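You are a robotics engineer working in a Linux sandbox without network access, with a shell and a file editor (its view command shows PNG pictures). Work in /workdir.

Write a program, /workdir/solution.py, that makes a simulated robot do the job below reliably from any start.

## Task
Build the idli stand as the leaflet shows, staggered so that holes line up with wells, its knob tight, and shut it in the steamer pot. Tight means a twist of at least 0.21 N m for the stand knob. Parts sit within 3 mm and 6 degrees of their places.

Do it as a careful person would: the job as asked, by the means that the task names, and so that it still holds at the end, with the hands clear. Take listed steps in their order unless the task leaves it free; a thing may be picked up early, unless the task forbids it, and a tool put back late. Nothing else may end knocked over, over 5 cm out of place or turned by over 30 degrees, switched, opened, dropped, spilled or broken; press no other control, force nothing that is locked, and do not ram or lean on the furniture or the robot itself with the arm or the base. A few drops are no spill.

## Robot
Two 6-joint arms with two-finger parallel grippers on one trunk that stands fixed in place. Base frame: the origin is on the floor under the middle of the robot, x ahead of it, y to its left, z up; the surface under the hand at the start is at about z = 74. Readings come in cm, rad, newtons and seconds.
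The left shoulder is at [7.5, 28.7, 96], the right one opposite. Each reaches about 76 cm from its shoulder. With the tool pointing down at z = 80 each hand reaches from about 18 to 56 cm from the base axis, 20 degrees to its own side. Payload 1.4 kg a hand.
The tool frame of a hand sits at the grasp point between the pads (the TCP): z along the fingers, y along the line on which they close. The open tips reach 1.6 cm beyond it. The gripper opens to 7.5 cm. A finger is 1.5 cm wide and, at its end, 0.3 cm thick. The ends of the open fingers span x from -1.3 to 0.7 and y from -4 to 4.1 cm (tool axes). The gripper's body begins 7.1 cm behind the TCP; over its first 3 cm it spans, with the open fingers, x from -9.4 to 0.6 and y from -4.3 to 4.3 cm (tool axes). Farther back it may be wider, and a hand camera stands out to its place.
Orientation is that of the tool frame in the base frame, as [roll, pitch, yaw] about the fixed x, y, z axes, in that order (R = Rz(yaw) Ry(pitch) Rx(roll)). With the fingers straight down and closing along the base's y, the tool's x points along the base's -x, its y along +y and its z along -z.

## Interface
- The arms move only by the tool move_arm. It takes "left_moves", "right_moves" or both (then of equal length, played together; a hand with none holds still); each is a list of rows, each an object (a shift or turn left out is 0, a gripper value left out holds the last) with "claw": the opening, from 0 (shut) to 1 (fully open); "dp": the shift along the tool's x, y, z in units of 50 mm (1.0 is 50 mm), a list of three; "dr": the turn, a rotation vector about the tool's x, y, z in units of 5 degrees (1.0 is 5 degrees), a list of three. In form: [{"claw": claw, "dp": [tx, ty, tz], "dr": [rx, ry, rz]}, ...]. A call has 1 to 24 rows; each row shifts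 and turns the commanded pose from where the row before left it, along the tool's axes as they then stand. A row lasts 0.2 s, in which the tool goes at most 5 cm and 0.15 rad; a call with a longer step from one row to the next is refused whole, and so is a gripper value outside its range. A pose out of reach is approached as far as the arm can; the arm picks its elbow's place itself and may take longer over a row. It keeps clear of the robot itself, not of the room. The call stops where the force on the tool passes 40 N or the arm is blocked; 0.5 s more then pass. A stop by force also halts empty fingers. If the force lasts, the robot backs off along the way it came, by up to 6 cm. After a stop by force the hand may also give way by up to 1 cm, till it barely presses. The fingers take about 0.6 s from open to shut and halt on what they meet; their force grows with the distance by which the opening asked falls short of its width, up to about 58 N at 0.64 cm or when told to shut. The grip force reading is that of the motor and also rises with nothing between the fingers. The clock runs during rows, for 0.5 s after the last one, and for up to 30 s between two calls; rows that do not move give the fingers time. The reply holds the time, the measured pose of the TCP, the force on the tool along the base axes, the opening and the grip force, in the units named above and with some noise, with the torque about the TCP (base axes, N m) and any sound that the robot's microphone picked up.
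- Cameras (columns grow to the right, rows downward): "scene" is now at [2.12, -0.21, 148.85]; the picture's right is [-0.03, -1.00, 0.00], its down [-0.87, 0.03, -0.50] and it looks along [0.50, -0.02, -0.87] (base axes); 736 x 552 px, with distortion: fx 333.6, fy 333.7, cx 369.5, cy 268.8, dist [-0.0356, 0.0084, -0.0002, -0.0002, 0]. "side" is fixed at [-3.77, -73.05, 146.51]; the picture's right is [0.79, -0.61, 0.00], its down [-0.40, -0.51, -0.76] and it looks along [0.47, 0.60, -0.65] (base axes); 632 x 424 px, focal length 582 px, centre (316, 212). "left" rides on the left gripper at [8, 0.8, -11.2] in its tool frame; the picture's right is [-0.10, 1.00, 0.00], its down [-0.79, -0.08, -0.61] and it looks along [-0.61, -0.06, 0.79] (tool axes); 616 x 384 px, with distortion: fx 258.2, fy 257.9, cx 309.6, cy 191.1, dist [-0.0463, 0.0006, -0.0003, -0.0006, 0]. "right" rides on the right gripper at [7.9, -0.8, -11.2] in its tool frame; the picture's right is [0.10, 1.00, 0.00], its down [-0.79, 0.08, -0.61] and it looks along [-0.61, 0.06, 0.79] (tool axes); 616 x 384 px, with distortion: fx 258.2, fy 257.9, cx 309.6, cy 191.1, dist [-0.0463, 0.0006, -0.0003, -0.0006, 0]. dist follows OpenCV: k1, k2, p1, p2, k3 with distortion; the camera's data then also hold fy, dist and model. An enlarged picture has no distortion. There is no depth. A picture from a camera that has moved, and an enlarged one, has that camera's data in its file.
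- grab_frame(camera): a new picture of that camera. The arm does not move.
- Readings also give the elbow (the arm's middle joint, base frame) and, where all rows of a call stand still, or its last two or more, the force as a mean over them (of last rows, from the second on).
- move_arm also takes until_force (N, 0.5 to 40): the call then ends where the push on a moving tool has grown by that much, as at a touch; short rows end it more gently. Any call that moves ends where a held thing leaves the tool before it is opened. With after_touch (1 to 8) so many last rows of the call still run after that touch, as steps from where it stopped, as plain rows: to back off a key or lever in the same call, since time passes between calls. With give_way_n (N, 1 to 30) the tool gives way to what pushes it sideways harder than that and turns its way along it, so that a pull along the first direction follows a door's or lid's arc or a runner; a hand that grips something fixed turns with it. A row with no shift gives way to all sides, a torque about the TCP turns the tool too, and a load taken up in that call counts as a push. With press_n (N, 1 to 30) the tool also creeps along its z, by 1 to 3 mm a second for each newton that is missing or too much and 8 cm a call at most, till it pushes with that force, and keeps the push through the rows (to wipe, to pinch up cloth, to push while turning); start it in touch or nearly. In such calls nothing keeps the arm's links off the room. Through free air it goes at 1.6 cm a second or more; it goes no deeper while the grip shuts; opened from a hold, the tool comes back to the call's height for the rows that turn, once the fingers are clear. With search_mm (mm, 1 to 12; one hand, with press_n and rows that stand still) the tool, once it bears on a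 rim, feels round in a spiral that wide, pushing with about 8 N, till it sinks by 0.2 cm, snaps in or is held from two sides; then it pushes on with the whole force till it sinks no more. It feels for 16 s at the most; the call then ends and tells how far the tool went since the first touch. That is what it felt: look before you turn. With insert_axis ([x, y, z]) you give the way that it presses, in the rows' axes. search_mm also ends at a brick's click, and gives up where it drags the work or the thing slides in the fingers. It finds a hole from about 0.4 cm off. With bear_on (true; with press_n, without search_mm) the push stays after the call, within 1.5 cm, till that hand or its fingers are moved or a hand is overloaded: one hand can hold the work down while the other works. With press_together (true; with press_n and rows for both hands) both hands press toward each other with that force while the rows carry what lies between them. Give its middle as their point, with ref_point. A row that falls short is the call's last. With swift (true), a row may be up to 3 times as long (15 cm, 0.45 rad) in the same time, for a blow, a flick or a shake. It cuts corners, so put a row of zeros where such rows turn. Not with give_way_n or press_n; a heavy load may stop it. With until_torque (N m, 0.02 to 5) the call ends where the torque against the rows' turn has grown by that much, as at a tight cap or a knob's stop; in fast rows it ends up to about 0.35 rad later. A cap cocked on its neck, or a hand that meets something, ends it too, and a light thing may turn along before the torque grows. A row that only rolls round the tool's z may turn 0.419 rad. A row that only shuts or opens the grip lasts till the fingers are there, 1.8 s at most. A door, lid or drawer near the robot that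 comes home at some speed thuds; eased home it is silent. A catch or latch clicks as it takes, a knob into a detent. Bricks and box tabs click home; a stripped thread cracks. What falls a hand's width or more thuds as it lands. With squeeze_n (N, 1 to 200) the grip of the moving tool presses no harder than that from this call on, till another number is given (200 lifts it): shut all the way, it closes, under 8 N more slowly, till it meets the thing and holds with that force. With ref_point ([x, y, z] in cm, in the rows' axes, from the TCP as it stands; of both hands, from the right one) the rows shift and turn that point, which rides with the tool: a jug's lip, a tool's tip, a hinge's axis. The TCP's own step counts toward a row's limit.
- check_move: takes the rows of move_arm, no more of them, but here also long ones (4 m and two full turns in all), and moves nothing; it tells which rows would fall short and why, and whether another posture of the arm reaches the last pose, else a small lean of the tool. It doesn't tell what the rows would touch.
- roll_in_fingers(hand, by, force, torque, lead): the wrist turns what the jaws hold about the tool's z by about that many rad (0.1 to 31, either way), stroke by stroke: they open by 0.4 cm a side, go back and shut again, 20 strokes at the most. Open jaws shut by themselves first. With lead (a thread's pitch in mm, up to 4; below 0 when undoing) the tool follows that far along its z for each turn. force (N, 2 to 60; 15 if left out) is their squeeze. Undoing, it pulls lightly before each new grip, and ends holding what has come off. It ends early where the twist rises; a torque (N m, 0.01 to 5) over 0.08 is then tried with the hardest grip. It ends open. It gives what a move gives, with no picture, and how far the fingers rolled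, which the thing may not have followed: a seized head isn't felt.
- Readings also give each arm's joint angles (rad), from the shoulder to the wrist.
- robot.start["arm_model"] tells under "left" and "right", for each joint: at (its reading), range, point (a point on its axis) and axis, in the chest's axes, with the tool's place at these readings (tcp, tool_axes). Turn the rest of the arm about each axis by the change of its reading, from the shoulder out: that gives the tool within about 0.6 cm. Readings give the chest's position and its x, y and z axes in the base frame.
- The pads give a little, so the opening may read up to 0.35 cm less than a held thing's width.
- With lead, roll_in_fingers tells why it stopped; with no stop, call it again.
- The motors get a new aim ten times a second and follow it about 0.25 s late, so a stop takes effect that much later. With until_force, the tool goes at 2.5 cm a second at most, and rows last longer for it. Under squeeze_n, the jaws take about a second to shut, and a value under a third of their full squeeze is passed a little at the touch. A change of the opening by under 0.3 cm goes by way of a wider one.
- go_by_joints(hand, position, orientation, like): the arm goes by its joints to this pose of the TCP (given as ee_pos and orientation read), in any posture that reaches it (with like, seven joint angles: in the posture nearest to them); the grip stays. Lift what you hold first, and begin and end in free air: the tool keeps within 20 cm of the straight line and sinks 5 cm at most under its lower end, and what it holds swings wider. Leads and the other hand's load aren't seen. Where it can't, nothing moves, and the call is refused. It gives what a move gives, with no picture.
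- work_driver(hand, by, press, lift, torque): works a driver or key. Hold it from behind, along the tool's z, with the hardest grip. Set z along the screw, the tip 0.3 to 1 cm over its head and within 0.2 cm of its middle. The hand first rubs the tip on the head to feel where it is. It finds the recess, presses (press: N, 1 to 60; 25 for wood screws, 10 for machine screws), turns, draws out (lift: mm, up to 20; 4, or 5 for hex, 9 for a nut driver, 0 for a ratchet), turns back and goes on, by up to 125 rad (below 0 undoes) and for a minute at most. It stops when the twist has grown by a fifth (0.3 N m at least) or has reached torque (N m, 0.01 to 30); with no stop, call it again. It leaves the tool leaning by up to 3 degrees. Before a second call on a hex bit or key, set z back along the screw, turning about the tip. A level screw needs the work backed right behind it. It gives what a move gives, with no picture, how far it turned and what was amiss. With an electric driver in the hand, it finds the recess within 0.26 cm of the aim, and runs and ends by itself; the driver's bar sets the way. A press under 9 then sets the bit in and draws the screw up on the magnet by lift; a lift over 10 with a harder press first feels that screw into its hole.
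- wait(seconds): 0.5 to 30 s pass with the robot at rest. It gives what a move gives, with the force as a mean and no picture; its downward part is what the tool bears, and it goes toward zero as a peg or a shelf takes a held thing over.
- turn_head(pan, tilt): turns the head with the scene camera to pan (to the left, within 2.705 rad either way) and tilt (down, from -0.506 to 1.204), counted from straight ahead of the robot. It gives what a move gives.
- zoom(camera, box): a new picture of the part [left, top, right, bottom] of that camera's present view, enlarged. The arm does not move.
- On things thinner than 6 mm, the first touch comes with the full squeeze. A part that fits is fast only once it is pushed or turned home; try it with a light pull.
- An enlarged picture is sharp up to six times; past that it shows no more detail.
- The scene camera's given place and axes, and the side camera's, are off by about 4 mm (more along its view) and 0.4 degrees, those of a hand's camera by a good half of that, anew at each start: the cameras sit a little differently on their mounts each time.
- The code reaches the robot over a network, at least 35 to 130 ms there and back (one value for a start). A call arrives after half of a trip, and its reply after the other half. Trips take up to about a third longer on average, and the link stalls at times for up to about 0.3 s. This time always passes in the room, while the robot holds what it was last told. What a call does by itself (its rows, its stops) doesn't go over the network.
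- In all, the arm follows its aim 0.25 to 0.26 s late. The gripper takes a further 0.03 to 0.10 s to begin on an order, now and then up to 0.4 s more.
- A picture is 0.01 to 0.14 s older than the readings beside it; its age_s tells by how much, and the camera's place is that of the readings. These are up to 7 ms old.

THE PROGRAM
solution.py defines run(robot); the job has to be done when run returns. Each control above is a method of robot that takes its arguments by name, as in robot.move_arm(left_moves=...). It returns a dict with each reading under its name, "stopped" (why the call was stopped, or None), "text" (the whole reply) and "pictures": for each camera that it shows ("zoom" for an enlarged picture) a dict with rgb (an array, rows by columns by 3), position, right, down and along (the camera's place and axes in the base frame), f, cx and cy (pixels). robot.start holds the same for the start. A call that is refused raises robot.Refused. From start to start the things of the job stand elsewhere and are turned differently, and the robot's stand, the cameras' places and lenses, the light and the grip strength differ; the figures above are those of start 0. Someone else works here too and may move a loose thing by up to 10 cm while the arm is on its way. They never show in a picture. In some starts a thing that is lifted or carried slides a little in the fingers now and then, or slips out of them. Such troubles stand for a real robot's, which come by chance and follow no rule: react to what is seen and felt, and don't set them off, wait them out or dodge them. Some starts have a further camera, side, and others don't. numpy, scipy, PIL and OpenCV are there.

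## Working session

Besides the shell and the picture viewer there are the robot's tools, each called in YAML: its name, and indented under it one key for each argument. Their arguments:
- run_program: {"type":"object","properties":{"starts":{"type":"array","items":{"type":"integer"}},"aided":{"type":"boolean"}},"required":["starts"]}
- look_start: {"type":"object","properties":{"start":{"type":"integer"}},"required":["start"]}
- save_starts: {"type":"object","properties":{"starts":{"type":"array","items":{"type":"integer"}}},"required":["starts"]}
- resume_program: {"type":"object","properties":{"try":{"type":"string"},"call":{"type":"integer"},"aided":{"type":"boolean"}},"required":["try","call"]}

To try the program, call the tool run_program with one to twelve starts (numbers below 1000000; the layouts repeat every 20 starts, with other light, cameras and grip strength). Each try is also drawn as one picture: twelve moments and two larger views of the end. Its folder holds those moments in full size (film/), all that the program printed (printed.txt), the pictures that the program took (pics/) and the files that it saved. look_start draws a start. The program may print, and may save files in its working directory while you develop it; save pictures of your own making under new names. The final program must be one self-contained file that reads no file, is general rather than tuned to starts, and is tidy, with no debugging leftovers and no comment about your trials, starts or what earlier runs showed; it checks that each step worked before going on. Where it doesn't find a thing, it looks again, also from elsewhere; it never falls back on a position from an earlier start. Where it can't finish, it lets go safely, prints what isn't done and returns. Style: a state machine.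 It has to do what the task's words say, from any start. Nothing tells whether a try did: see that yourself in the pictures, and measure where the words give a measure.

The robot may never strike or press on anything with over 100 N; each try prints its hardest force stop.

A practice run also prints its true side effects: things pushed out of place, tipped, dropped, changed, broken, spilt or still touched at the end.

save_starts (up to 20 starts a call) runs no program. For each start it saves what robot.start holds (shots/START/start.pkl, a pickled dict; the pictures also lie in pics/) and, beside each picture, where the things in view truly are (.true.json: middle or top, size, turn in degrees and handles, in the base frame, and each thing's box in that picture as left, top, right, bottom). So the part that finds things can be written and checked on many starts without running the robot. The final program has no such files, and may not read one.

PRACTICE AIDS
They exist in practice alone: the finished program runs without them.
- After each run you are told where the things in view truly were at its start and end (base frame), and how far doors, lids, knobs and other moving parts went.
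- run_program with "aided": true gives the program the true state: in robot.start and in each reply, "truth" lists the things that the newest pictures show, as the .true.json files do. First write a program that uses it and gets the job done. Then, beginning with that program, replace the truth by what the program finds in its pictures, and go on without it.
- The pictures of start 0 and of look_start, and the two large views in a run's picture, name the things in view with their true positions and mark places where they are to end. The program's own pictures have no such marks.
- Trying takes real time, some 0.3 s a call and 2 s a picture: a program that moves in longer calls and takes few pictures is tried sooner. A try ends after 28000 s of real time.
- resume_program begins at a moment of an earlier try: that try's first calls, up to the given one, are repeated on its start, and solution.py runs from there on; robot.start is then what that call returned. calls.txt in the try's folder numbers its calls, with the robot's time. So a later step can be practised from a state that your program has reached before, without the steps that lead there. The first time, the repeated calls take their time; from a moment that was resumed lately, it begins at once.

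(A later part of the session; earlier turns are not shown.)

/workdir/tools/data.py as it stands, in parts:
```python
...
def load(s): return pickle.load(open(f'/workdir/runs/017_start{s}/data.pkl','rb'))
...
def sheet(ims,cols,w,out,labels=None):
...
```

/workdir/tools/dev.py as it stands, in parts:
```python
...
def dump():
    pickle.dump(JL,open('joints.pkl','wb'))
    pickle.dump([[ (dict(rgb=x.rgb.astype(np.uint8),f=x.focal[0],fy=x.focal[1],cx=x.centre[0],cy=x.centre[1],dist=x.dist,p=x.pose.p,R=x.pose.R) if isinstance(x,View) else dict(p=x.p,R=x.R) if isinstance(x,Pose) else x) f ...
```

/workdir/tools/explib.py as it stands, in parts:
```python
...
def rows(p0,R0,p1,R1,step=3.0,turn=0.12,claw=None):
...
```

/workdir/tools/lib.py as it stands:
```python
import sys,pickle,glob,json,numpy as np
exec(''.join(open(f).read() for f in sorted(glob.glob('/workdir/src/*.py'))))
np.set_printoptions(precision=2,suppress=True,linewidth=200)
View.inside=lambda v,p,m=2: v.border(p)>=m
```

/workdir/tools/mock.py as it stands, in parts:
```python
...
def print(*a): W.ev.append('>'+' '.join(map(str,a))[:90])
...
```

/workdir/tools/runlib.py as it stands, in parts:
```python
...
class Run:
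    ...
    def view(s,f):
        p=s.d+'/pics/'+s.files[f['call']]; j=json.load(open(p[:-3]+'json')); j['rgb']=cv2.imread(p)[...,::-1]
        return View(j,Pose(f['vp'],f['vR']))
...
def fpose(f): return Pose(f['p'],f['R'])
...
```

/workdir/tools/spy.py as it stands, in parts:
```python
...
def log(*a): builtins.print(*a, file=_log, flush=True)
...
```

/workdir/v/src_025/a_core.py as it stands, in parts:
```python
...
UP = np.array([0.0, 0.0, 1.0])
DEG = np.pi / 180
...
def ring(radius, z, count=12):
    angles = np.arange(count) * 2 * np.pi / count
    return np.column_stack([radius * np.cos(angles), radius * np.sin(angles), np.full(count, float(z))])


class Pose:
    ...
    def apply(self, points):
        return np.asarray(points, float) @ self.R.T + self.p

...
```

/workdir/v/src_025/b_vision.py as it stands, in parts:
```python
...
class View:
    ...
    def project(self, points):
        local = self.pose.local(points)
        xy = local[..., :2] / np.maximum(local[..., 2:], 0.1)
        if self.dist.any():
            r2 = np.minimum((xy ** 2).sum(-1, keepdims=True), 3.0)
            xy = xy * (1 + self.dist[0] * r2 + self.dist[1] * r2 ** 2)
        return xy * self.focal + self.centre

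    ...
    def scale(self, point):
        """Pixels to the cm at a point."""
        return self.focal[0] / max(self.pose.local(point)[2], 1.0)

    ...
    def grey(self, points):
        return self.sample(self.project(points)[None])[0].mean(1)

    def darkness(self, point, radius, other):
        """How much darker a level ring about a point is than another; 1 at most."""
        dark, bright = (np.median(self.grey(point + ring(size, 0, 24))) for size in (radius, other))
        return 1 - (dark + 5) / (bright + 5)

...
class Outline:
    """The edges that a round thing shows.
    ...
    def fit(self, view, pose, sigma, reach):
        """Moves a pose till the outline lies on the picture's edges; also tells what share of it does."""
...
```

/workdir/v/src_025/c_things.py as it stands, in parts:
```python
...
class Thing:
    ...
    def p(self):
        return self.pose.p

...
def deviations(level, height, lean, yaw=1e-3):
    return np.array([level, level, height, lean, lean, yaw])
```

View /workdir/v/p1.png

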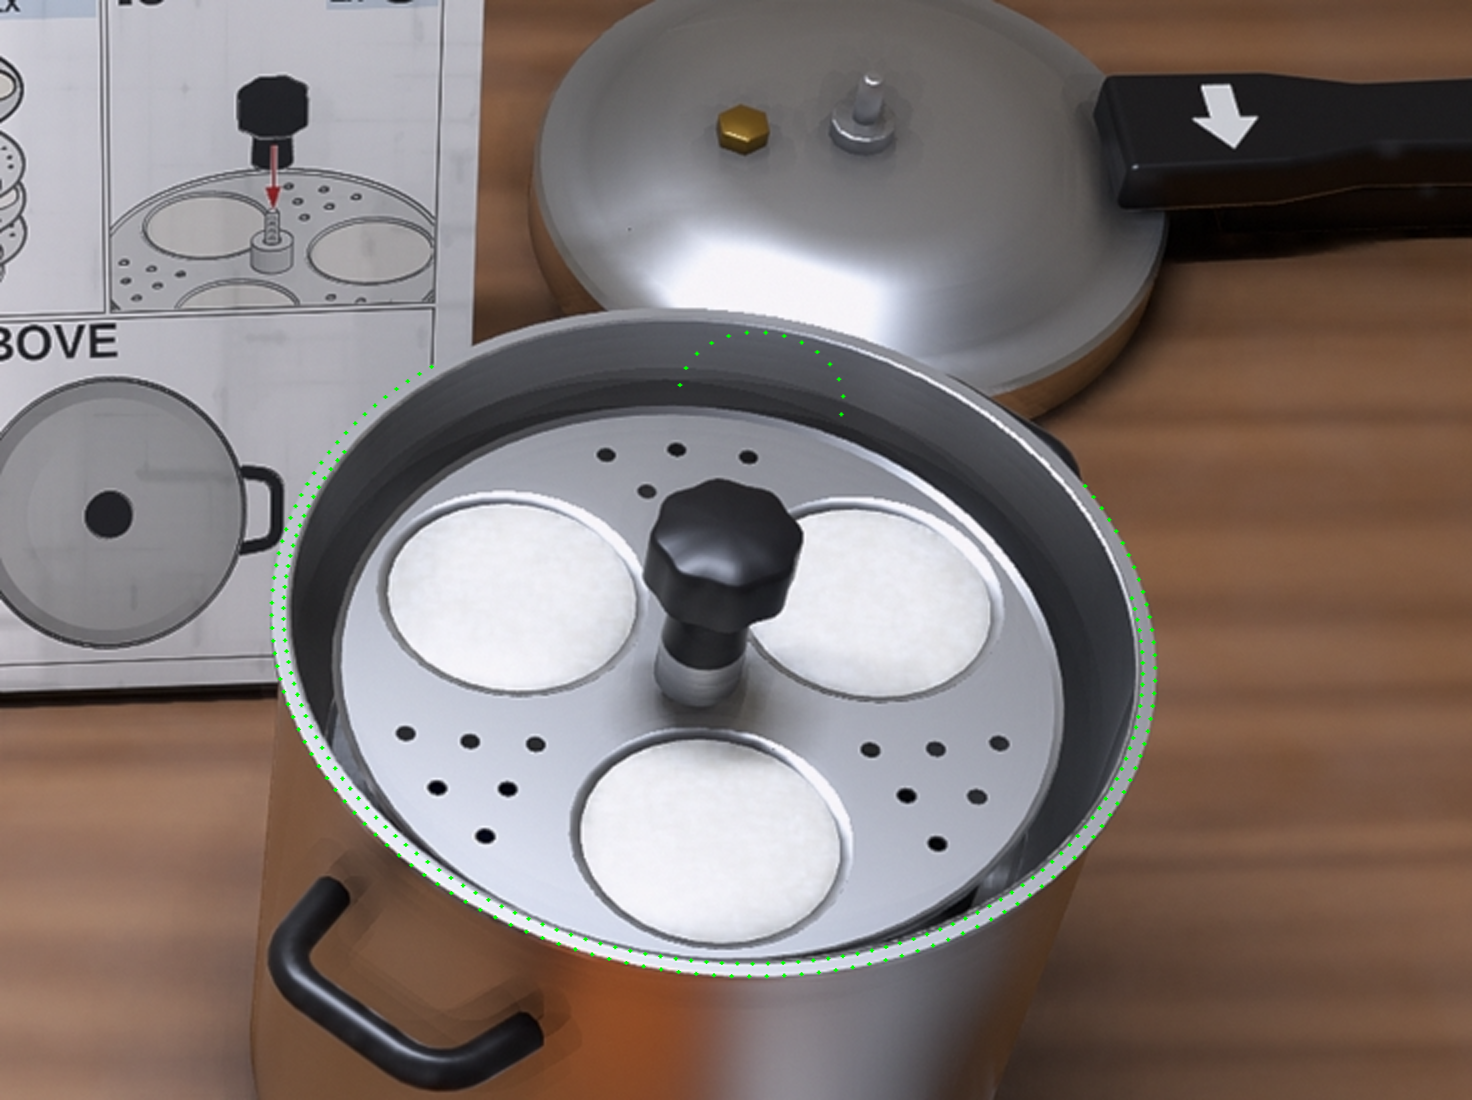

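```bash
cd /workdir && ls runs | awk -F_ '{print $1}' | sort | uniq -c | tr '\n' ' '; ls runs/*/dev.pkl | wc -l; sed -n 1,30p tools/data.py; cat > v/p2.py <<'E'
exec(open('/workdir/tools/runlib.py').read())
import glob
KN=Outline(0.08, [(1.228, 7.185, 0.35, 90, 180), (1.354, 6.27, 0.2, 0, 90)], [(1.56, 6.5, 7.1)])
out=[]
for d in sorted(glob.glob('runs/0[12]*/dev.pkl')):
    n=d.split('/')[1]
    if 'resumed' in n: continue
    try: R=Run(n)
    except Exception as e: print(n,e); continue
    if R.n[0]!=R.n[1]: print(n,'mismatch',R.n); continue
    seen=[]
    for f in R.fits:
        if f['tag']!='LID.outline' or f['share']<0.42 or f['vp'][2]<140 or f['reach']!=0.8 or f['call'] not in R.files: continue
        key=f['p'].round(1)
        if sum(np.abs(k-key).max()<0.25 for k in seen)>=(2 if f['p'][2]>85 else 1): continue
        seen.append(key)
        v=R.view(f); p=fpose(f)
        top=p.apply(7*UP); px=v.project(top); s=v.scale(top); r=int(5*s)
        crop=cv2.getRectSubPix(v.rgb,(2*r,2*r),tuple(map(float,px))); crop=cv2.resize(crop,(100,100),interpolation=cv2.INTER_AREA)
        g={rad:v.grey(top+ring(rad,0,24)) for rad in (0.5,1.0,1.2,2.2,2.6,3.0)}
        kp,ks=KN.fit(v,p,deviations(0.15,0.1,0.002),0.3)
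        out.append(dict(n=n,call=f['call'],p=f['p'],lean=p.lean/DEG,share=f['share'],dark=v.darkness(top,1.0,3.0),g=g,ks=ks,crop=crop))
    print(n,len(out),flush=True)
pickle.dump(out,open('v/p2.pkl','wb'))
E
timeout 550 python3 v/p2.py | tail -5
```

```text
      1 002       1 003       3 004       3 005       1 006       3 007       1 008       1 009       1 010       1 011       1 012       1 013       1 014       1 015       1 016       8 017       4 018       6 019       3 020       3 021       7 022       7 023      10 024      12 025 44
exec(open('/workdir/tools/lib.py').read())
STARTS=[20,21,23,25,26,28,32,35]
def load(s): return pickle.load(open(f'/workdir/runs/017_start{s}/data.pkl','rb'))
def view_of(d,by=None):
    rgb=cv2.imdecode(d['png'],1) if 'png' in d else d['rgb']
    pose=Pose(d['p'],d['R'])
    return View(dict(rgb=rgb,f=d['f'],fy=d['fy'],cx=d['cx'],cy=d['cy'],dist=d['dist']),pose if by is None else by@pose)
def level_of(D):
    l=[d for d in D if d['tag']=='level'][0]; return Pose(l['p'],l['R'])
def sheet(ims,cols,w,out,labels=None):
    o=[]
    for i,im in enumerate(ims):
        im=np.clip(im,0,255).astype(np.uint8)
        if im.ndim==2: im=np.dstack([im]*3)
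        s=w/im.shape[1]; im=cv2.resize(np.ascontiguousarray(im[...,::-1]),(w,int(im.shape[0]*s)),interpolation=cv2.INTER_AREA if s<1 else cv2.INTER_CUBIC)
        if labels: cv2.putText(im,str(labels[i]),(4,16),0,0.5,(0,255,255),1)
        o.append(im)
    rows=[]
    for i in range(0,len(o),cols):
        g=o[i:i+cols]; h=max(a.shape[0] for a in g); R=np.zeros((h,w*cols,3),np.uint8)
        for j,a in enumerate(g): R[:a.shape[0],j*w:j*w+w]=a
        rows.append(R)
    cv2.imwrite(out,np.vstack(rows))
def draw(v,outline,pose,im=None,col=(0,255,0),k=1):
    im=v.rgb.copy() if im is None else im
    for x,y in outline.in_picture(v,pose)[1]: cv2.circle(im,(int(round((x+.5)*k*8-4)),int(round((y+.5)*k*8-4))),10,col,-1,cv2.LINE_AA,3)
    return im
def crop(v,outline,poses,pad=1.25):
    px=outline.in_picture(v,poses[-1])[1]; c=(px.min(0)+px.max(0))/2; h=(px.max(0)-px.min(0)).max()/2*pad; k=480/(2*h)
    M=np.array([[k,0,240-k*c[0]],[0,k,240-k*c[1]]]); im=cv2.warpAffine(v.rgb,M,(480,480),flags=cv2.INTER_CUBIC)
025_start132 255
025_start134 261
025_start136 269
025_start138 275
025_start153 282
```

```bash
cd /workdir && cat > v/p3.py <<'E'
exec(open('/workdir/tools/runlib.py').read())
D=pickle.load(open('v/p2.pkl','rb'))
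for d in D:
    g=d['g']; d['d2']=1-(np.median(g[1.0])+5)/(np.percentile(g[2.6],25)+5); d['knob']=np.median(g[1.0])
D.sort(key=lambda d:d['ks']+d['d2'])
sheet([d['crop'] for d in D[:192]],16,100,'v/p3.png',['%.2f %.2f'%(d['ks'],d['d2']) for d in D])
print(len(D))
E
python3 v/p3.py
```

```text
282
```

View /workdir/v/p3.png

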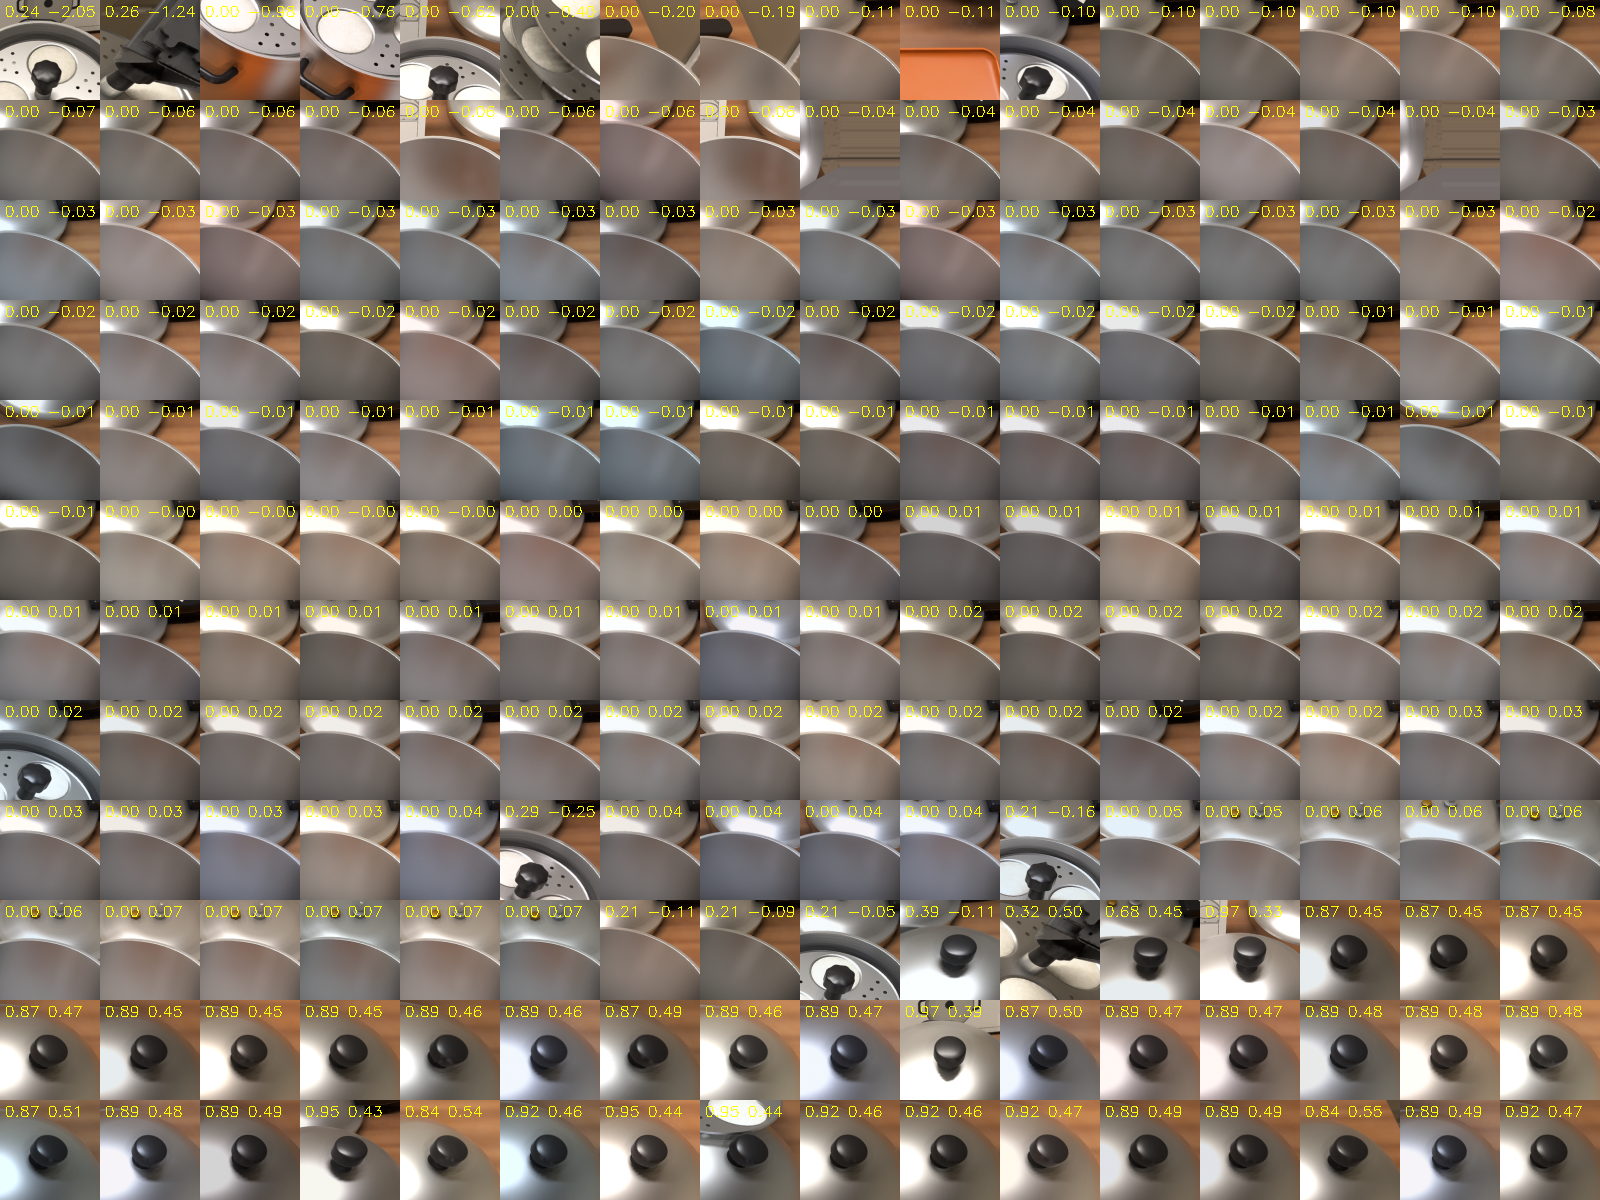

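```bash
cd /workdir && sed -i 's/^KN=Outline.*/KN=LID.handle/; s/deviations(0.15,0.1,0.002),0.3/deviations(0.2,0.1,0.002),0.4/' v/p2.py && timeout 550 python3 v/p2.py | tail -1 && cat > v/p3.py <<'E'
exec(open('/workdir/tools/runlib.py').read())
D=pickle.load(open('v/p2.pkl','rb'))
D.sort(key=lambda d:d['ks'])
for d in D:
    if 0.15<d['ks']<0.8 or (d['dark']>0.2)!=(d['ks']>0.5) or (d['ks']>0.5 and d['dark']<0.48): print(d['n'],d['call'],d['p'].round(1),'lean %.1f share %.2f dark %.2f ks %.2f'%(d['lean'],d['share'],d['dark'],d['ks']))
E
python3 v/p3.py
```

```text
025_start153 282
019_start44 695 [ 44.4 -10.6  88.2] lean 0.3 share 0.69 dark -1.54 ks 0.16
023_start82 9 [ 49.4 -36.5  88.1] lean 1.2 share 0.75 dark -0.05 ks 0.16
022_start63 721 [ 62.1 -23.4  88.3] lean 0.4 share 0.77 dark 0.09 ks 0.18
019_start44 673 [ 29.1 -43.9  88.3] lean 2.6 share 0.58 dark -0.15 ks 0.20
019_start44 674 [ 32.6 -54.3  88.7] lean 1.8 share 0.56 dark 0.63 ks 0.26
024_start102 732 [ 50.  -35.5  88.6] lean 11.0 share 0.46 dark 0.08 ks 0.26
019_start44 675 [ 35.4 -58.3  88.5] lean 0.9 share 0.46 dark 0.10 ks 0.28
023_start91 309 [ 44.9 -36.6  88.8] lean 1.5 share 0.44 dark 0.45 ks 0.36
024_start110 564 [ 54.7 -27.3  89.2] lean 1.1 share 0.48 dark 0.56 ks 0.47
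019_start43 18 [ 48.3 -34.5  74.3] lean 2.5 share 0.63 dark 0.59 ks 0.72
022_start73 138 [ 44.2 -51.6  74.2] lean 2.7 share 0.95 dark 0.56 ks 0.77
024_start119 137 [ 40.2 -52.5  73.8] lean 0.4 share 0.94 dark 0.57 ks 0.78
019_start45 169 [ 41.9 -49.6  73.9] lean 0.3 share 0.95 dark 0.54 ks 0.80
024_start115 485 [ 33.4 -59.   73.8] lean 0.4 share 0.96 dark 0.58 ks 0.80
```

```bash
cd /workdir && awk '/== (screw|tighten|reach_knob) call 5[4-9][0-9]/{f=1} f{print}' runs/025_start136/log.txt | grep -v "fit " | cut -c1-190 | head -120
```

```text
== screw call 542 t 633 real 1656 cpu 48
    turn -180 543 [35.87  4.82 91.21] lag [-0.45 -0.2  -0.01 -0.12  0.36 -0.39] F [-0.2  1.4  1.7] T [-0.25 -0.26  0.07]
    release 544 opening 5.19 [35.46  5.02 91.16] lag [-0.04 -0.39  0.05 -0.61 -0.41 -0.02] F [-0.1  1.9 -0.1] T [ 0.01 -0.02  0.02]
    turn 180 545 [34.96  4.06 91.24] lag [-0.19 -0.17 -0.03 -0.09  0.12  0.37] F [-1.4 -0.2 -0.1] T [ 0.   -0.03 -0.05]
    sight plate [35.66  4.54 87.86] off [ 0.56  0.29 -0.05] 
    settle 547 [34.84  3.91 91.26] lag [-0.07 -0.02 -0.06  0.36 -0.11  0.06] F [ 1.6 -0.4 -1.7] T [0.02 0.   0.04] trim [-0.2  -0.12 -0.01]
    grip 548 opening 2.80 [34.86  3.76 91.22] lag [-0.09  0.13 -0.01  0.73  0.16  0.1 ] F [ 1.4 -1.5  0. ] T [ 0.09  0.12 -0.01]
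== screw call 548 t 648 real 1717 cpu 48
    turn -180 549 [36.01  4.88 91.25] lag [-0.59 -0.26 -0.04 -0.04  0.89 -0.42] F [ 4.4 -2.7  2.8] T [-0.04  0.1   0.07]
    release 550 opening 5.20 [35.48  4.77 91.22] lag [-0.06 -0.14 -0.01 -0.05  0.08  0.01] F [-0.5  0.9 -0.3] T [ 0.02 -0.05  0.01]
    turn 180 551 [34.79  4.01 91.25] lag [-0.02 -0.12 -0.04  0.   -0.26  0.04] F [ 5.1 -4.8  0.5] T [0.01 0.05 0.  ]
    sight plate [35.84  4.35 87.88] off [ 0.75  0.1  -0.02] 
    settle 552 [34.75  3.98 91.22] lag [ 0.03 -0.09 -0.01 -0.09 -0.33  0.03] F [ 5.1 -4.8  0.5] T [0.01 0.05 0.  ] trim [-0.2  -0.12 -0.01]
    grip 553 opening 2.79 [35.09  3.8  91.24] lag [-0.32  0.09 -0.03  0.58  0.44 -0.15] F [ 1.7 -1.4 -1.4] T [ 0.09  0.05 -0.01]
== screw call 553 t 662 real 1779 cpu 48
    turn -180 554 [35.92  4.74 91.29] lag [-0.5  -0.12 -0.08  0.29  0.68 -0.56] F [ 4.4 -2.6  3.1] T [-0.02  0.14  0.05]
    release 555 opening 5.22 [35.56  4.69 91.27] lag [-0.14 -0.07 -0.06 -0.1   0.19  0.13] F [-0.7  0.6 -0.2] T [ 0.02 -0.05 -0.03]
    turn 180 556 [34.86  4.03 91.2 ] lag [-0.09 -0.14  0.01 -0.01 -0.1   0.06] F [ 3.9 -3.6  2. ] T [ 0.06  0.02 -0.02]
    sight plate [35.95  4.23 87.85] off [ 0.86 -0.02 -0.06] 
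    settle 557 [34.85  3.96 91.16] lag [-0.08 -0.08  0.05 -0.03 -0.15  0.11] F [ 3.9 -3.6  2. ] T [ 0.06  0.02 -0.02] trim [-0.2  -0.12 -0.01]
    grip 558 opening 2.78 [35.18  3.77 91.34] lag [-0.41  0.12 -0.13  0.66  0.74 -0.34] F [-1.3  1.2 -0.5] T [-0.06  0.02 -0.02]
== screw call 558 t 676 real 1834 cpu 48
    turn -180 559 [34.99  4.31 91.21] lag [ 0.43  0.31 -0.    0.96 -1.24 -0.58] F [-3.9  2.9  1. ] T [-0.22 -0.03  0.14]
    release 560 opening 5.16 [35.38  4.76 91.16] lag [ 0.04 -0.13  0.05  0.23 -0.32 -0.01] F [-0.2  1.4 -1. ] T [-0.02  0.04 -0.03]
    turn 180 561 [34.84  4.03 91.21] lag [-0.07 -0.15 -0.    0.06 -0.23  0.33] F [ 0.5 -0.9  0.8] T [-0.01  0.07 -0.01]
    sight plate [34.52  3.68 87.84] off [-0.57 -0.58 -0.07] 
    settle 562 [34.84  3.98 91.2 ] lag [-0.07 -0.1   0.01  0.   -0.27  0.29] F [ 0.5 -0.9  0.8] T [-0.01  0.07 -0.01] trim [-0.2  -0.12 -0.01]
  ! 563 move_arm stopped in row 2 (left hand): the held thing left the tool; the commanded pose is now the measured one ['stopped in row 2 (left hand): the held thing left the tool; the comm
== recover call 563 t 691 real 1875 cpu 48 the left arm was stopped: stopped in row 2 (left hand): the held thing left the tool; the commanded pose is now the measured one
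    bear 0.0 563 [35.18  4.44 91.2 ] lag [0. 0. 0. 0. 0. 0.] F [-6.6  4.9 -3.1] T [ 0.01 -0.11  0.  ]
    release 564 opening 4.48 [35.09  4.27 91.2 ] lag [ 0.1   0.17  0.    0.29 -0.1   0.11] F [-1.1  0.7 -1.2] T [-0.01 -0.02 -0.04]
    slide 565 [35.08  4.43 93.77] lag [ 0.11  0.01  0.09  0.03 -0.25  0.2 ] F [-2.2  1.2 -2.4] T [-0.05  0.    0.01]
== look call 565 t 694 real 1878 cpu 48
    state at call 567
    scene tiers 4 top_spacer False covered False plates 0 spacers 0 knob False
       stand [34.07  3.42 74.  ] yaw 0 lean 0.0
       plate [34.09  3.42 87.46] yaw -56 lean 0.0
       knob [34.06  3.41 88.75] yaw -0 lean 0.0
== reach_knob call 576 t 699 real 1901 cpu 50
    settle 577 [33.67  3.64 93.65] lag [ 0.07  0.12  0.11 -0.02  0.12 -0.14] F [ 2.8 -2.1  1.4] T [-0.03  0.05 -0.02] trim [0. 0. 0.]
    sight plate [33.94  3.28 88.53] off [-0.16 -0.14  1.06] 
    slide 579 [33.57  3.61 91.61] lag [ 0.01  0.01  0.22 -0.04 -0.09  0.04] F [ 1.2 -1.1  1.1] T [ 0.05  0.02 -0.01]
    turn 90 580 [33.61  2.98 91.83] lag [-0.01 -0.06 -0.01 -0.28 -0.16  0.11] F [ 5.  -3.3  1.4] T [-0.01  0.02 -0.07]
    sight plate [34.19  3.25 87.86] off [ 0.25 -0.04 -0.67] 
    settle 581 [33.6   2.99 91.78] lag [ 0.   -0.07  0.05 -0.36 -0.18 -0.15] F [ 5.  -3.3  1.4] T [-0.01  0.02 -0.07] trim [0. 0. 0.]
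    grip 582 opening 2.70 [33.74  3.01 91.82] lag [-0.14 -0.08  0.01 -0.12  0.22 -0.35] F [ 2.  -2.1  0.4] T [ 0.09  0.02 -0.01]
== screw call 582 t 713 real 1918 cpu 50
  ! 583 move_arm stopped in row 5 (left hand): the held thing left the tool; the commanded pose is now the measured one ['stopped in row 5 (left hand): the held thing left the tool; the comm
    turn -180 583 [33.42  2.75 92.15] lag [0. 0. 0. 0. 0. 0.] F [-1.2  2.2  0.6] T [-0.03  0.02 -0.06]
    release 584 opening 5.22 [33.49  2.79 92.17] lag [-0.08 -0.04 -0.02 -0.12  0.24 -0.49] F [0.8 0.8 0.2] T [-0.04 -0.01 -0.01]
    turn 12 585 [33.58  2.79 91.9 ] lag [-0.04 -0.14  0.25 -0.21 -0.3  -0.47] F [ 1.7 -2.1  1.4] T [ 0.04  0.04 -0.08]
    sight plate [33.71  3.38 88.34] off [-0.23  0.09 -0.18] 
    settle 586 [33.59  2.75 91.88] lag [ 0.01  0.17 -0.05  0.19 -0.24 -0.49] F [ 1.7 -2.1  1.4] T [ 0.04  0.04 -0.08] trim [0. 0. 0.]
    grip 587 opening 0.00 [33.51  2.84 92.17] lag [ 0.09  0.08 -0.34  0.31 -0.02 -0.72] F [ 0.5 -0.3  0.9] T [ 0.02  0.04 -0.01]
== recover call 587 t 720 real 1930 cpu 50 the fingers have not closed on the knob
    bear 0.0 587 [33.51  2.84 92.17] lag [ 0.09  0.08 -0.34  0.31 -0.02 -0.72] F [ 0.5 -0.3  0.9] T [ 0.02  0.04 -0.01]
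    release 588 opening 4.49 [33.65  2.99 91.74] lag [-0.05 -0.07  0.09 -0.3   0.15 -0.65] F [ 0.5 -0.1  0.4] T [-0.06  0.03 -0.01]
    slide 589 [33.43  3.03 93.54] lag [ 0.17 -0.1   0.22 -0.55 -0.15 -0.18] F [ 1.3 -0.8 -1.8] T [-0.03 -0.02 -0.03]
== look call 589 t 722 real 1932 cpu 50
    state at call 591
    scene tiers 4 top_spacer False covered False plates 0 spacers 0 knob False
       plate [33.87  3.56 87.5 ] yaw -59 lean 0.2
== reach_knob call 600 t 728 real 1959 cpu 52
    settle 601 [33.5   3.74 93.52] lag [ 0.02  0.15  0.28 -0.33 -0.21 -0.17] F [ 2.7 -3.   1.6] T [ 0.02  0.06 -0.01] trim [0. 0. 0.]
    sight plate [33.89  3.38 88.24] off [ 0.02 -0.18  0.74] 
    slide 603 [33.45  3.7  91.38] lag [ 0.09  0.02  0.15  0.02 -0.3   0.09] F [ 1.4 -1.6  1.4] T [0.04 0.   0.01]
    turn 90 604 [33.62  3.1  91.54] lag [-0.06 -0.08 -0.01 -0.3  -0.22  0.14] F [ 1.9 -1.8  0.4] T [ 0.   -0.01 -0.04]
    sight plate [34.03  3.4  87.85] off [ 0.14  0.01 -0.38] 
    settle 605 [33.64  3.   91.51] lag [-0.08  0.02  0.02 -0.29 -0.23  0.19] F [ 1.9 -1.8  0.4] T [ 0.   -0.01 -0.04] trim [0. 0. 0.]
    grip 606 opening 2.75 [33.62  3.15 91.52] lag [-0.06 -0.12  0.01 -0.26  0.05 -0.34] F [ 0.8 -1.9  0. ] T [ 0.17  0.08 -0.02]
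== screw call 606 t 742 real 1978 cpu 52
    turn -180 607 [34.29  3.27 91.5 ] lag [-0.06  0.47  0.04  1.36 -0.22 -1.03] F [ 1.7 -2.1  3.5] T [-0.13 -0.06  0.18]
    release 608 opening 5.17 [34.26  3.65 91.57] lag [-0.03  0.09 -0.03  0.26  0.03 -0.04] F [ 0.8 -2.5  0.5] T [-0.06  0.    0.07]
    turn 180 609 [33.59  3.02 91.48] lag [-0.03  0.01  0.06 -0.28 -0.01  0.28] F [ 6.4 -3.8  2.1] T [-0.01  0.06 -0.04]
    sight plate [34.19  2.87 87.88] off [ 0.3  -0.52 -0.35] 
    settle 610 [33.67  3.03 91.45] lag [-0.12 -0.    0.08 -0.31 -0.12 -0.09] F [ 6.4 -3.8  2.1] T [-0.01  0.06 -0.04] trim [0. 0. 0.]
    grip 611 opening 2.78 [33.88  2.87 91.52] lag [-0.32  0.16  0.02  0.25  0.35 -0.35] F [ 0.7 -1.9 -0.2] T [ 0.11  0.04 -0.01]
== tighten call 611 t 757 real 2009 cpu 52
    grip 612 opening 2.72 [33.86  2.86 91.51] lag [-0.3   0.17  0.03  0.24  0.35 -0.35] F [ 0.9 -1.1 -1. ] T [ 0.06  0.07 -0.02]
    bear -24.0 616 [33.64  3.02 91.05] lag [-0.08  0.01  0.49 -0.28 -0.08 -0.01] F [-1.1 -0.7 20.3] T [ 0.21  0.1  -0.03]
    turn -8 617 [33.55  3.07 90.91] lag [-0.04  0.01  0.63 -0.4  -0.34 -0.76] F [ 0.  -1.1 21.3] T [0.03 0.04 0.16]
    turn -8 618 [33.58  2.96 91.03] lag [-0.11  0.17  0.51 -0.04 -0.26 -1.34] F [-2.5  0.2 21.1] T [-0.04 -0.04  0.21]
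    turn -8 619 [33.59  2.88 91.05] lag [-0.15  0.31  0.49  0.23 -0.19 -1.93] F [-1.7  0.4 21.1] T [0.13 0.08 0.27]
    turn -8 620 [33.63  2.91 91.05] lag [-0.21  0.35  0.49  0.46 -0.2  -2.3 ] F [-1.3  0.1 20.1] T [0.25 0.14 0.31]
    turn -8 621 [33.58  2.9  91.06] lag [-0.17  0.43  0.48  0.49 -0.13 -2.68] F [-0.9  0.6 20.4] T [0.09 0.16 0.4 ]
    turn -8 622 [33.55  3.   91.08] lag [-0.15  0.4   0.46  0.57 -0.53 -2.76] F [-1.6 -0.7 22.7] T [-0.04  0.11  0.53]
    bear 0.0 626 [33.66  3.07 91.49] lag [-0.26  0.32  0.04  0.81  0.3  -0.98] F [-3.7  3.4 -0.8] T [-0.17 -0.02  0.17]
    release 627 opening 5.26 [33.52  3.18 91.45] lag [-0.12  0.22  0.08  0.42  0.29 -0.57] F [ 1.3 -0.9 -0.9] T [-0.07 -0.01  0.05]
    slide 628 [33.37  3.4  93.76] lag [ 0.03 -0.    0.03  0.05 -0.13 -0.22] F [-3.1  3.7 -3.1] T [-0.07  0.01  0.01]
== look call 628 t 777 real 2065 cpu 52
    state at call 629
    scene tiers 4 top_spacer False covered False plates 0 spacers 0 knob False
       plate [33.94  3.21 87.44] yaw 1 lean 0.1
== pick call 639 t 782 real 2086 cpu 54
    built stand [33.91  3.21 88.8 ] right [43.42 49.98 90.7   0.   49.  ] -> put_in_pot
    settle 640 [33.74  3.32 93.87] lag [ 0.2  -0.08 -0.17 -0.14  0.09  0.06] F [0.6 0.1 1.8] T [-0.04  0.05  0.06] trim [0. 0. 0.]
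    sight built stand [33.92  3.05 88.71] off [ 0.01 -0.16 -0.09] 
    slide 642 [33.9   3.08 91.66] lag [ 0.05  0.   -0.05 -0.07  0.02 -0.1 ] F [0.3 0.3 2.3] T [-0.06  0.08 -0.02]
    slide 643 [33.91  3.03 90.58] lag [ 0.04  0.05  0.03  0.4  -0.11  0.12] F [-0.5 -0.1  1.4] T [-0.08  0.01  0.03]
    settle 643 [33.91  3.03 90.58] lag [ 0.04  0.05  0.03  0.4  -0.11  0.12] F [-0.5 -0.1  1.4] T [-0.08  0.01  0.03] trim [ 0.09 -0.01 -0.09]
    grip 644 opening 2.80 [33.93  3.01 90.55] lag [0.02 0.07 0.06 0.36 0.02 0.21] F [-0.4  0.7  2. ] T [0.01 0.13 0.04]
    bear 6.3 645 [33.99  3.06 90.69] lag [-0.04  0.02 -0.08 -0.15  0.11  0.23] F [-0.4 -0.4 -6.1] T [-0.02  0.   -0.04]
== put_in_pot call 645 t 796 real 2106 cpu 55
    slide 646 [33.88  3.01 93.59] lag [ 0.07  0.08  0.04  0.18 -0.13  0.06] F [-0.9 -0.4 -9.3] T [ 0.03 -0.07 -0.01]
    settle 647 [ 54.68 -22.19 108.32] lag [ 0.21  0.19  0.02  0.38 -0.3   0.46] F [-12.2  -2.3 -15.6] T [-0.01 -0.08  0.04] trim [0. 0. 0.]
    track True [ 54.49 -22.02 106.61] yaw -40 lean 0.7 
    slide 649 [ 54.84 -22.28 108.36] lag [ 0.22  0.13 -0.17  0.37 -0.33 -0.03] F [-2.3 -1.3 -5.6] T [-0.04  0.09 -0.08]
    settle 650 [ 55.07 -22.1  108.13] lag [-0.01 -0.06  0.06 -0.27 -0.02 -0.01] F [ 2.7  0.1 -3.6] T [-0.06  0.12  0.02] trim [ 0.2   0.11 -0.15]
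    track True [ 54.88 -21.83 106.37] yaw -39 lean 0.2 
    slide 652 [ 55.04 -22.16 102.84] lag [ 0.04 -0.07  0.12 -0.14 -0.14  0.03] F [ 5.8  1.  -2.7] T [-0.02  0.19 -0.01]
    settle 652 [ 55.04 -22.16 102.84] lag [ 0.04 -0.07  0.12 -0.14 -0.14  0.03] F [ 5.8  1.  -2.7] T [-0.02  0.19 -0.01] trim [ 0.2   0.11 -0.15]
    slide 653 [ 54.99 -22.27  96.95] lag [ 0.1   0.04  0.02 -0.13  0.16  0.23] F [ 0.8  0.1 -3.7] T [-0.05  0.2  -0.03]
    settle 653 [ 54.99 -22.27  96.95] lag [ 0.1   0.04  0.02 -0.13  0.16  0.23] F [ 0.8  0.1 -3.7] T [-0.05  0.2  -0.03] trim [ 0.2   0.11 -0.15]
    slide 654 [ 55.13 -22.23  91.5 ] lag [ 0.07  0.   -0.04 -0.14 -0.06 -0.09] F [ 0.1  1.1 -3.9] T [-0.02  0.17 -0.07]
    settle 654 [ 55.13 -22.23  91.5 ] lag [ 0.07  0.   -0.04 -0.14 -0.06 -0.09] F [ 0.1  1.1 -3.9] T [-0.02  0.17 -0.07] trim [ 0.2   0.11 -0.15]
    track True [ 55.03 -21.95  89.73] yaw -39 lean 0.1 
    slide 656 [ 55.22 -22.28  91.  ] lag [-0.01  0.05 -0.04 -0.1   0.06  0.23] F [ 6.1  1.3 -3.3] T [-0.03  0.25 -0.07]
    bear 0.0 657 [ 55.09 -22.14  90.83] lag [ 0.11 -0.09  0.13 -0.06 -0.1  -0.06] F [ 1.7  0.5 -0.2] T [-0.02  0.15 -0.04]
    release 658 opening 4.53 [ 55.21 -22.25  90.86] lag [-0.01  0.02  0.1  -0.07 -0.05 -0.  ] F [-1.   0.8 -0.1] T [ 0.01  0.02 -0.02]
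    slide 659 [ 55.19 -22.05  94.86] lag [ 0.02 -0.18  0.1  -0.05  0.18 -0.09] F [-7.1 -2.1 -2.7] T [ 0.05 -0.09  0.03]
```

```bash
cd /workdir && cat src/e_plan.py | sed -n '/^class Stroke/,/^def calibration_views/p'; cat > v/p4.py <<'E'
import re,glob,numpy as np
np.set_printoptions(precision=2,suppress=True,linewidth=200)
for f in sorted(glob.glob('runs/02[2345]*/log.txt')):
    L=open(f).read().split('\n'); cur=None; rows=[]; 
    for l in L:
        if l.startswith('== '):
            st=l.split()[1]
            if st=='reach_knob': rows.append([]); 
            cur=st
        m=re.match(r'    sight plate \[(.*?)\] off \[(.*?)\]',l)
        if m and cur in('reach_knob','screw','tighten'): rows[-1].append(np.array(m.group(2).split(),float))
        m=re.match(r'    turn (-\d\d+) ',l)
        if m and cur=='screw': ang=m.group(1)
    for r in rows:
        if len(r)>2:
            r=np.array(r); d=np.hypot(r[2:,0],r[2:,1])
            print(f.split('/')[1],ang,'first',r[0],'second',r[1],'n',len(d),'off',' '.join('%.1f'%x for x in d))
E
python3 v/p4.py
```

```text
class Stroke:
    """A clockwise turn of the knob: the hand grips at the azimuth first and swings by angle."""

    OPENING = KNOB.width + 2.2

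    def __init__(self, arm, plate, tilt, first, angle):
        self.arm, self.plate, self.tilt, self.first, self.angle = arm, plate, tilt, first, angle

    def grasp(self, share=0.0):
        """The tip's pose when a share of the stroke is done."""
        point = self.plate.p + (HUB_HEIGHT + THREAD_LENGTH / 2 + KNOB.grip) * UP
        return grasp_pose(point, self.first - share * self.angle, self.tilt)

    @classmethod
    def best(cls, arms, scene):
        """The longest stroke that shows in the plate's wells when the stand turns along, or None."""
        plate, room, balls = scene.top_plate, scene.room(scene.stack), hand_balls(cls.OPENING)
        for angle, tilt, arm in itertools.product(np.array([180, 160, 150, 90, 75, 60, 45]) * DEG, TILTS[2:7],
                                                  sorted(arms, key=lambda arm: flat(plate.p - arm.base))):
            stroke = cls(arm, plate, tilt, bearing(plate.p - arm.base) + angle / 2, angle)
            poses = [stroke.grasp(share) for share in np.linspace(0, 1, 13)] + [stroke.grasp(0.5).shifted(HOVER * UP)]
            if all(arm.margin(pose) > 0.14 and room.clearance(arm, pose, balls) > 1 for pose in poses):
                return stroke
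        return None


def calibration_views(arm, scene):
022_start63 -160 first [-0.47 -0.    0.58] second [ 0.38 -0.17 -0.54] n 15 off 0.4 0.4 0.3 0.3 0.3 0.3 0.2 0.3 0.3 0.3 0.3 0.4 0.4 0.4 0.1
022_start65 -160 first [ 0.08 -0.12 -0.15] second [ 0.07 -0.04  0.02] n 15 off 0.1 0.1 0.2 0.2 0.2 0.2 0.1 0.2 0.2 0.1 0.2 0.2 0.5 0.4 0.3
022_start66 -180 first [-0.04 -0.26 -0.28] second [0.02 0.08 0.  ] n 12 off 0.1 0.1 0.2 0.1 0.2 0.2 0.2 0.2 0.2 0.2 0.1 0.2
022_start67 -180 first [-0.13 -0.06 -0.05] second [0.09 0.08 0.04] n 12 off 0.1 0.1 0.0 0.1 0.1 0.2 0.2 0.3 0.3 0.4 0.4 0.7
022_start76 -180 first [ 0.04 -0.13  0.41] second [ 0.05  0.02 -0.01] n 12 off 0.1 0.1 0.2 0.2 0.3 0.3 0.4 0.5 0.5 0.6 0.6 0.4
024_start102 -150 first [ 0.07 -0.19 -0.18] second [ 0.11  0.01 -0.01] n 16 off 0.1 0.1 0.1 0.1 0.1 0.1 0.2 0.1 0.1 0.2 0.2 0.1 0.1 0.1 0.5 0.3
024_start104 -160 first [ 0.   -0.05 -0.2 ] second [ 0.09 -0.06  0.03] n 15 off 0.1 0.2 0.1 0.2 0.2 0.2 0.3 0.3 0.2 0.3 0.3 0.3 0.4 0.2 0.3
024_start110 -180 first [ 0.01 -0.02 -0.13] second [-0.18  0.15  0.04] n 12 off 0.3 0.3 0.4 0.4 0.4 0.4 0.4 0.4 0.4 0.4 0.4 1.6
024_start110 -180 first [-0.01  0.02 -0.14] second [-0.15  0.11  0.08] n 1 off 0.5
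024_start119 -180 first [ 0.01 -0.21 -0.33] second [ 0.    0.08 -0.04] n 12 off 0.1 0.1 0.0 0.0 0.1 0.2 0.2 0.1 0.2 0.1 0.2 0.3
024_start133 -180 first [ 0.01 -0.1  -0.06] second [-0.02  0.23  0.01] n 12 off 0.2 0.1 0.1 0.1 0.1 0.1 0.1 0.1 0.1 0.1 0.2 0.4
025_start120 -160 first [ 0.08 -0.28 -0.16] second [-0.01  0.09 -0.02] n 14 off 0.3 0.3 0.3 0.4 0.4 0.5 0.5 0.5 0.5 0.5 0.5 0.3 0.6 0.8
025_start121 -180 first [-0.04 -0.23 -0.18] second [-0.02  0.15  0.02] n 12 off 0.1 0.0 0.0 0.1 0.1 0.2 0.2 0.2 0.3 0.2 0.3 0.1
025_start123 -160 first [-0.06 -0.04  0.12] second [-0.08 -0.19  0.04] n 15 off 0.2 0.2 0.2 0.2 0.3 0.3 0.3 0.3 0.2 0.3 0.3 0.2 0.4 0.3 0.4
025_start125 -160 first [-0.04 -0.3   0.14] second [-0.06  0.06 -0.05] n 15 off 0.1 0.1 0.1 0.1 0.1 0.0 0.0 0.1 0.1 0.2 0.2 0.2 0.6 0.3 0.3
025_start126 -180 first [-0.03 -0.24 -0.25] second [-0.01  0.09  0.01] n 12 off 0.1 0.1 0.1 0.1 0.1 0.1 0.1 0.1 0.1 0.1 0.1 0.1
025_start127 -180 first [-0.05 -0.01 -0.08] second [-0.03  0.07  0.05] n 12 off 0.3 0.5 0.5 0.6 0.6 0.6 0.5 0.3 0.2 0.2 0.2 0.4
025_start129 -180 first [ 0.06 -0.14 -0.11] second [-0.02  0.06 -0.05] n 12 off 0.0 0.0 0.0 0.0 0.1 0.1 0.1 0.1 0.2 0.2 0.2 0.3
025_start132 -180 first [-0.38  0.03  0.49] second [ 0.45 -0.05 -0.54] n 12 off 0.4 0.4 0.4 0.4 0.4 0.4 0.3 0.3 0.3 0.3 0.2 0.7
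025_start134 -180 first [-0.07  0.01  0.28] second [ 0.05 -0.12 -0.02] n 12 off 0.3 0.6 0.7 0.7 0.6 0.5 0.5 0.4 0.5 0.4 0.3 0.6
025_start136 -180 first [ 0.14 -0.2   0.35] second [ 0.01  0.03 -0.06] n 12 off 0.1 0.2 0.2 0.3 0.4 0.4 0.5 0.6 0.6 0.8 0.9 0.8
025_start136 -180 first [-0.16 -0.14  1.06] second [ 0.25 -0.04 -0.67] n 1 off 0.2
025_start136 -180 first [ 0.02 -0.18  0.74] second [ 0.14  0.01 -0.38] n 1 off 0.6
025_start138 -180 first [-0.29 -0.22 -0.18] second [0.2  0.03 0.05] n 12 off 0.2 0.2 0.2 0.2 0.2 0.2 0.2 0.3 0.4 0.4 0.3 0.6
025_start153 -180 first [-0.04 -0.09 -0.06] second [0.17 0.05 0.04] n 13 off 0.2 0.3 0.4 0.6 0.5 0.3 0.3 0.4 0.5 0.8 0.6 0.4 0.9
```

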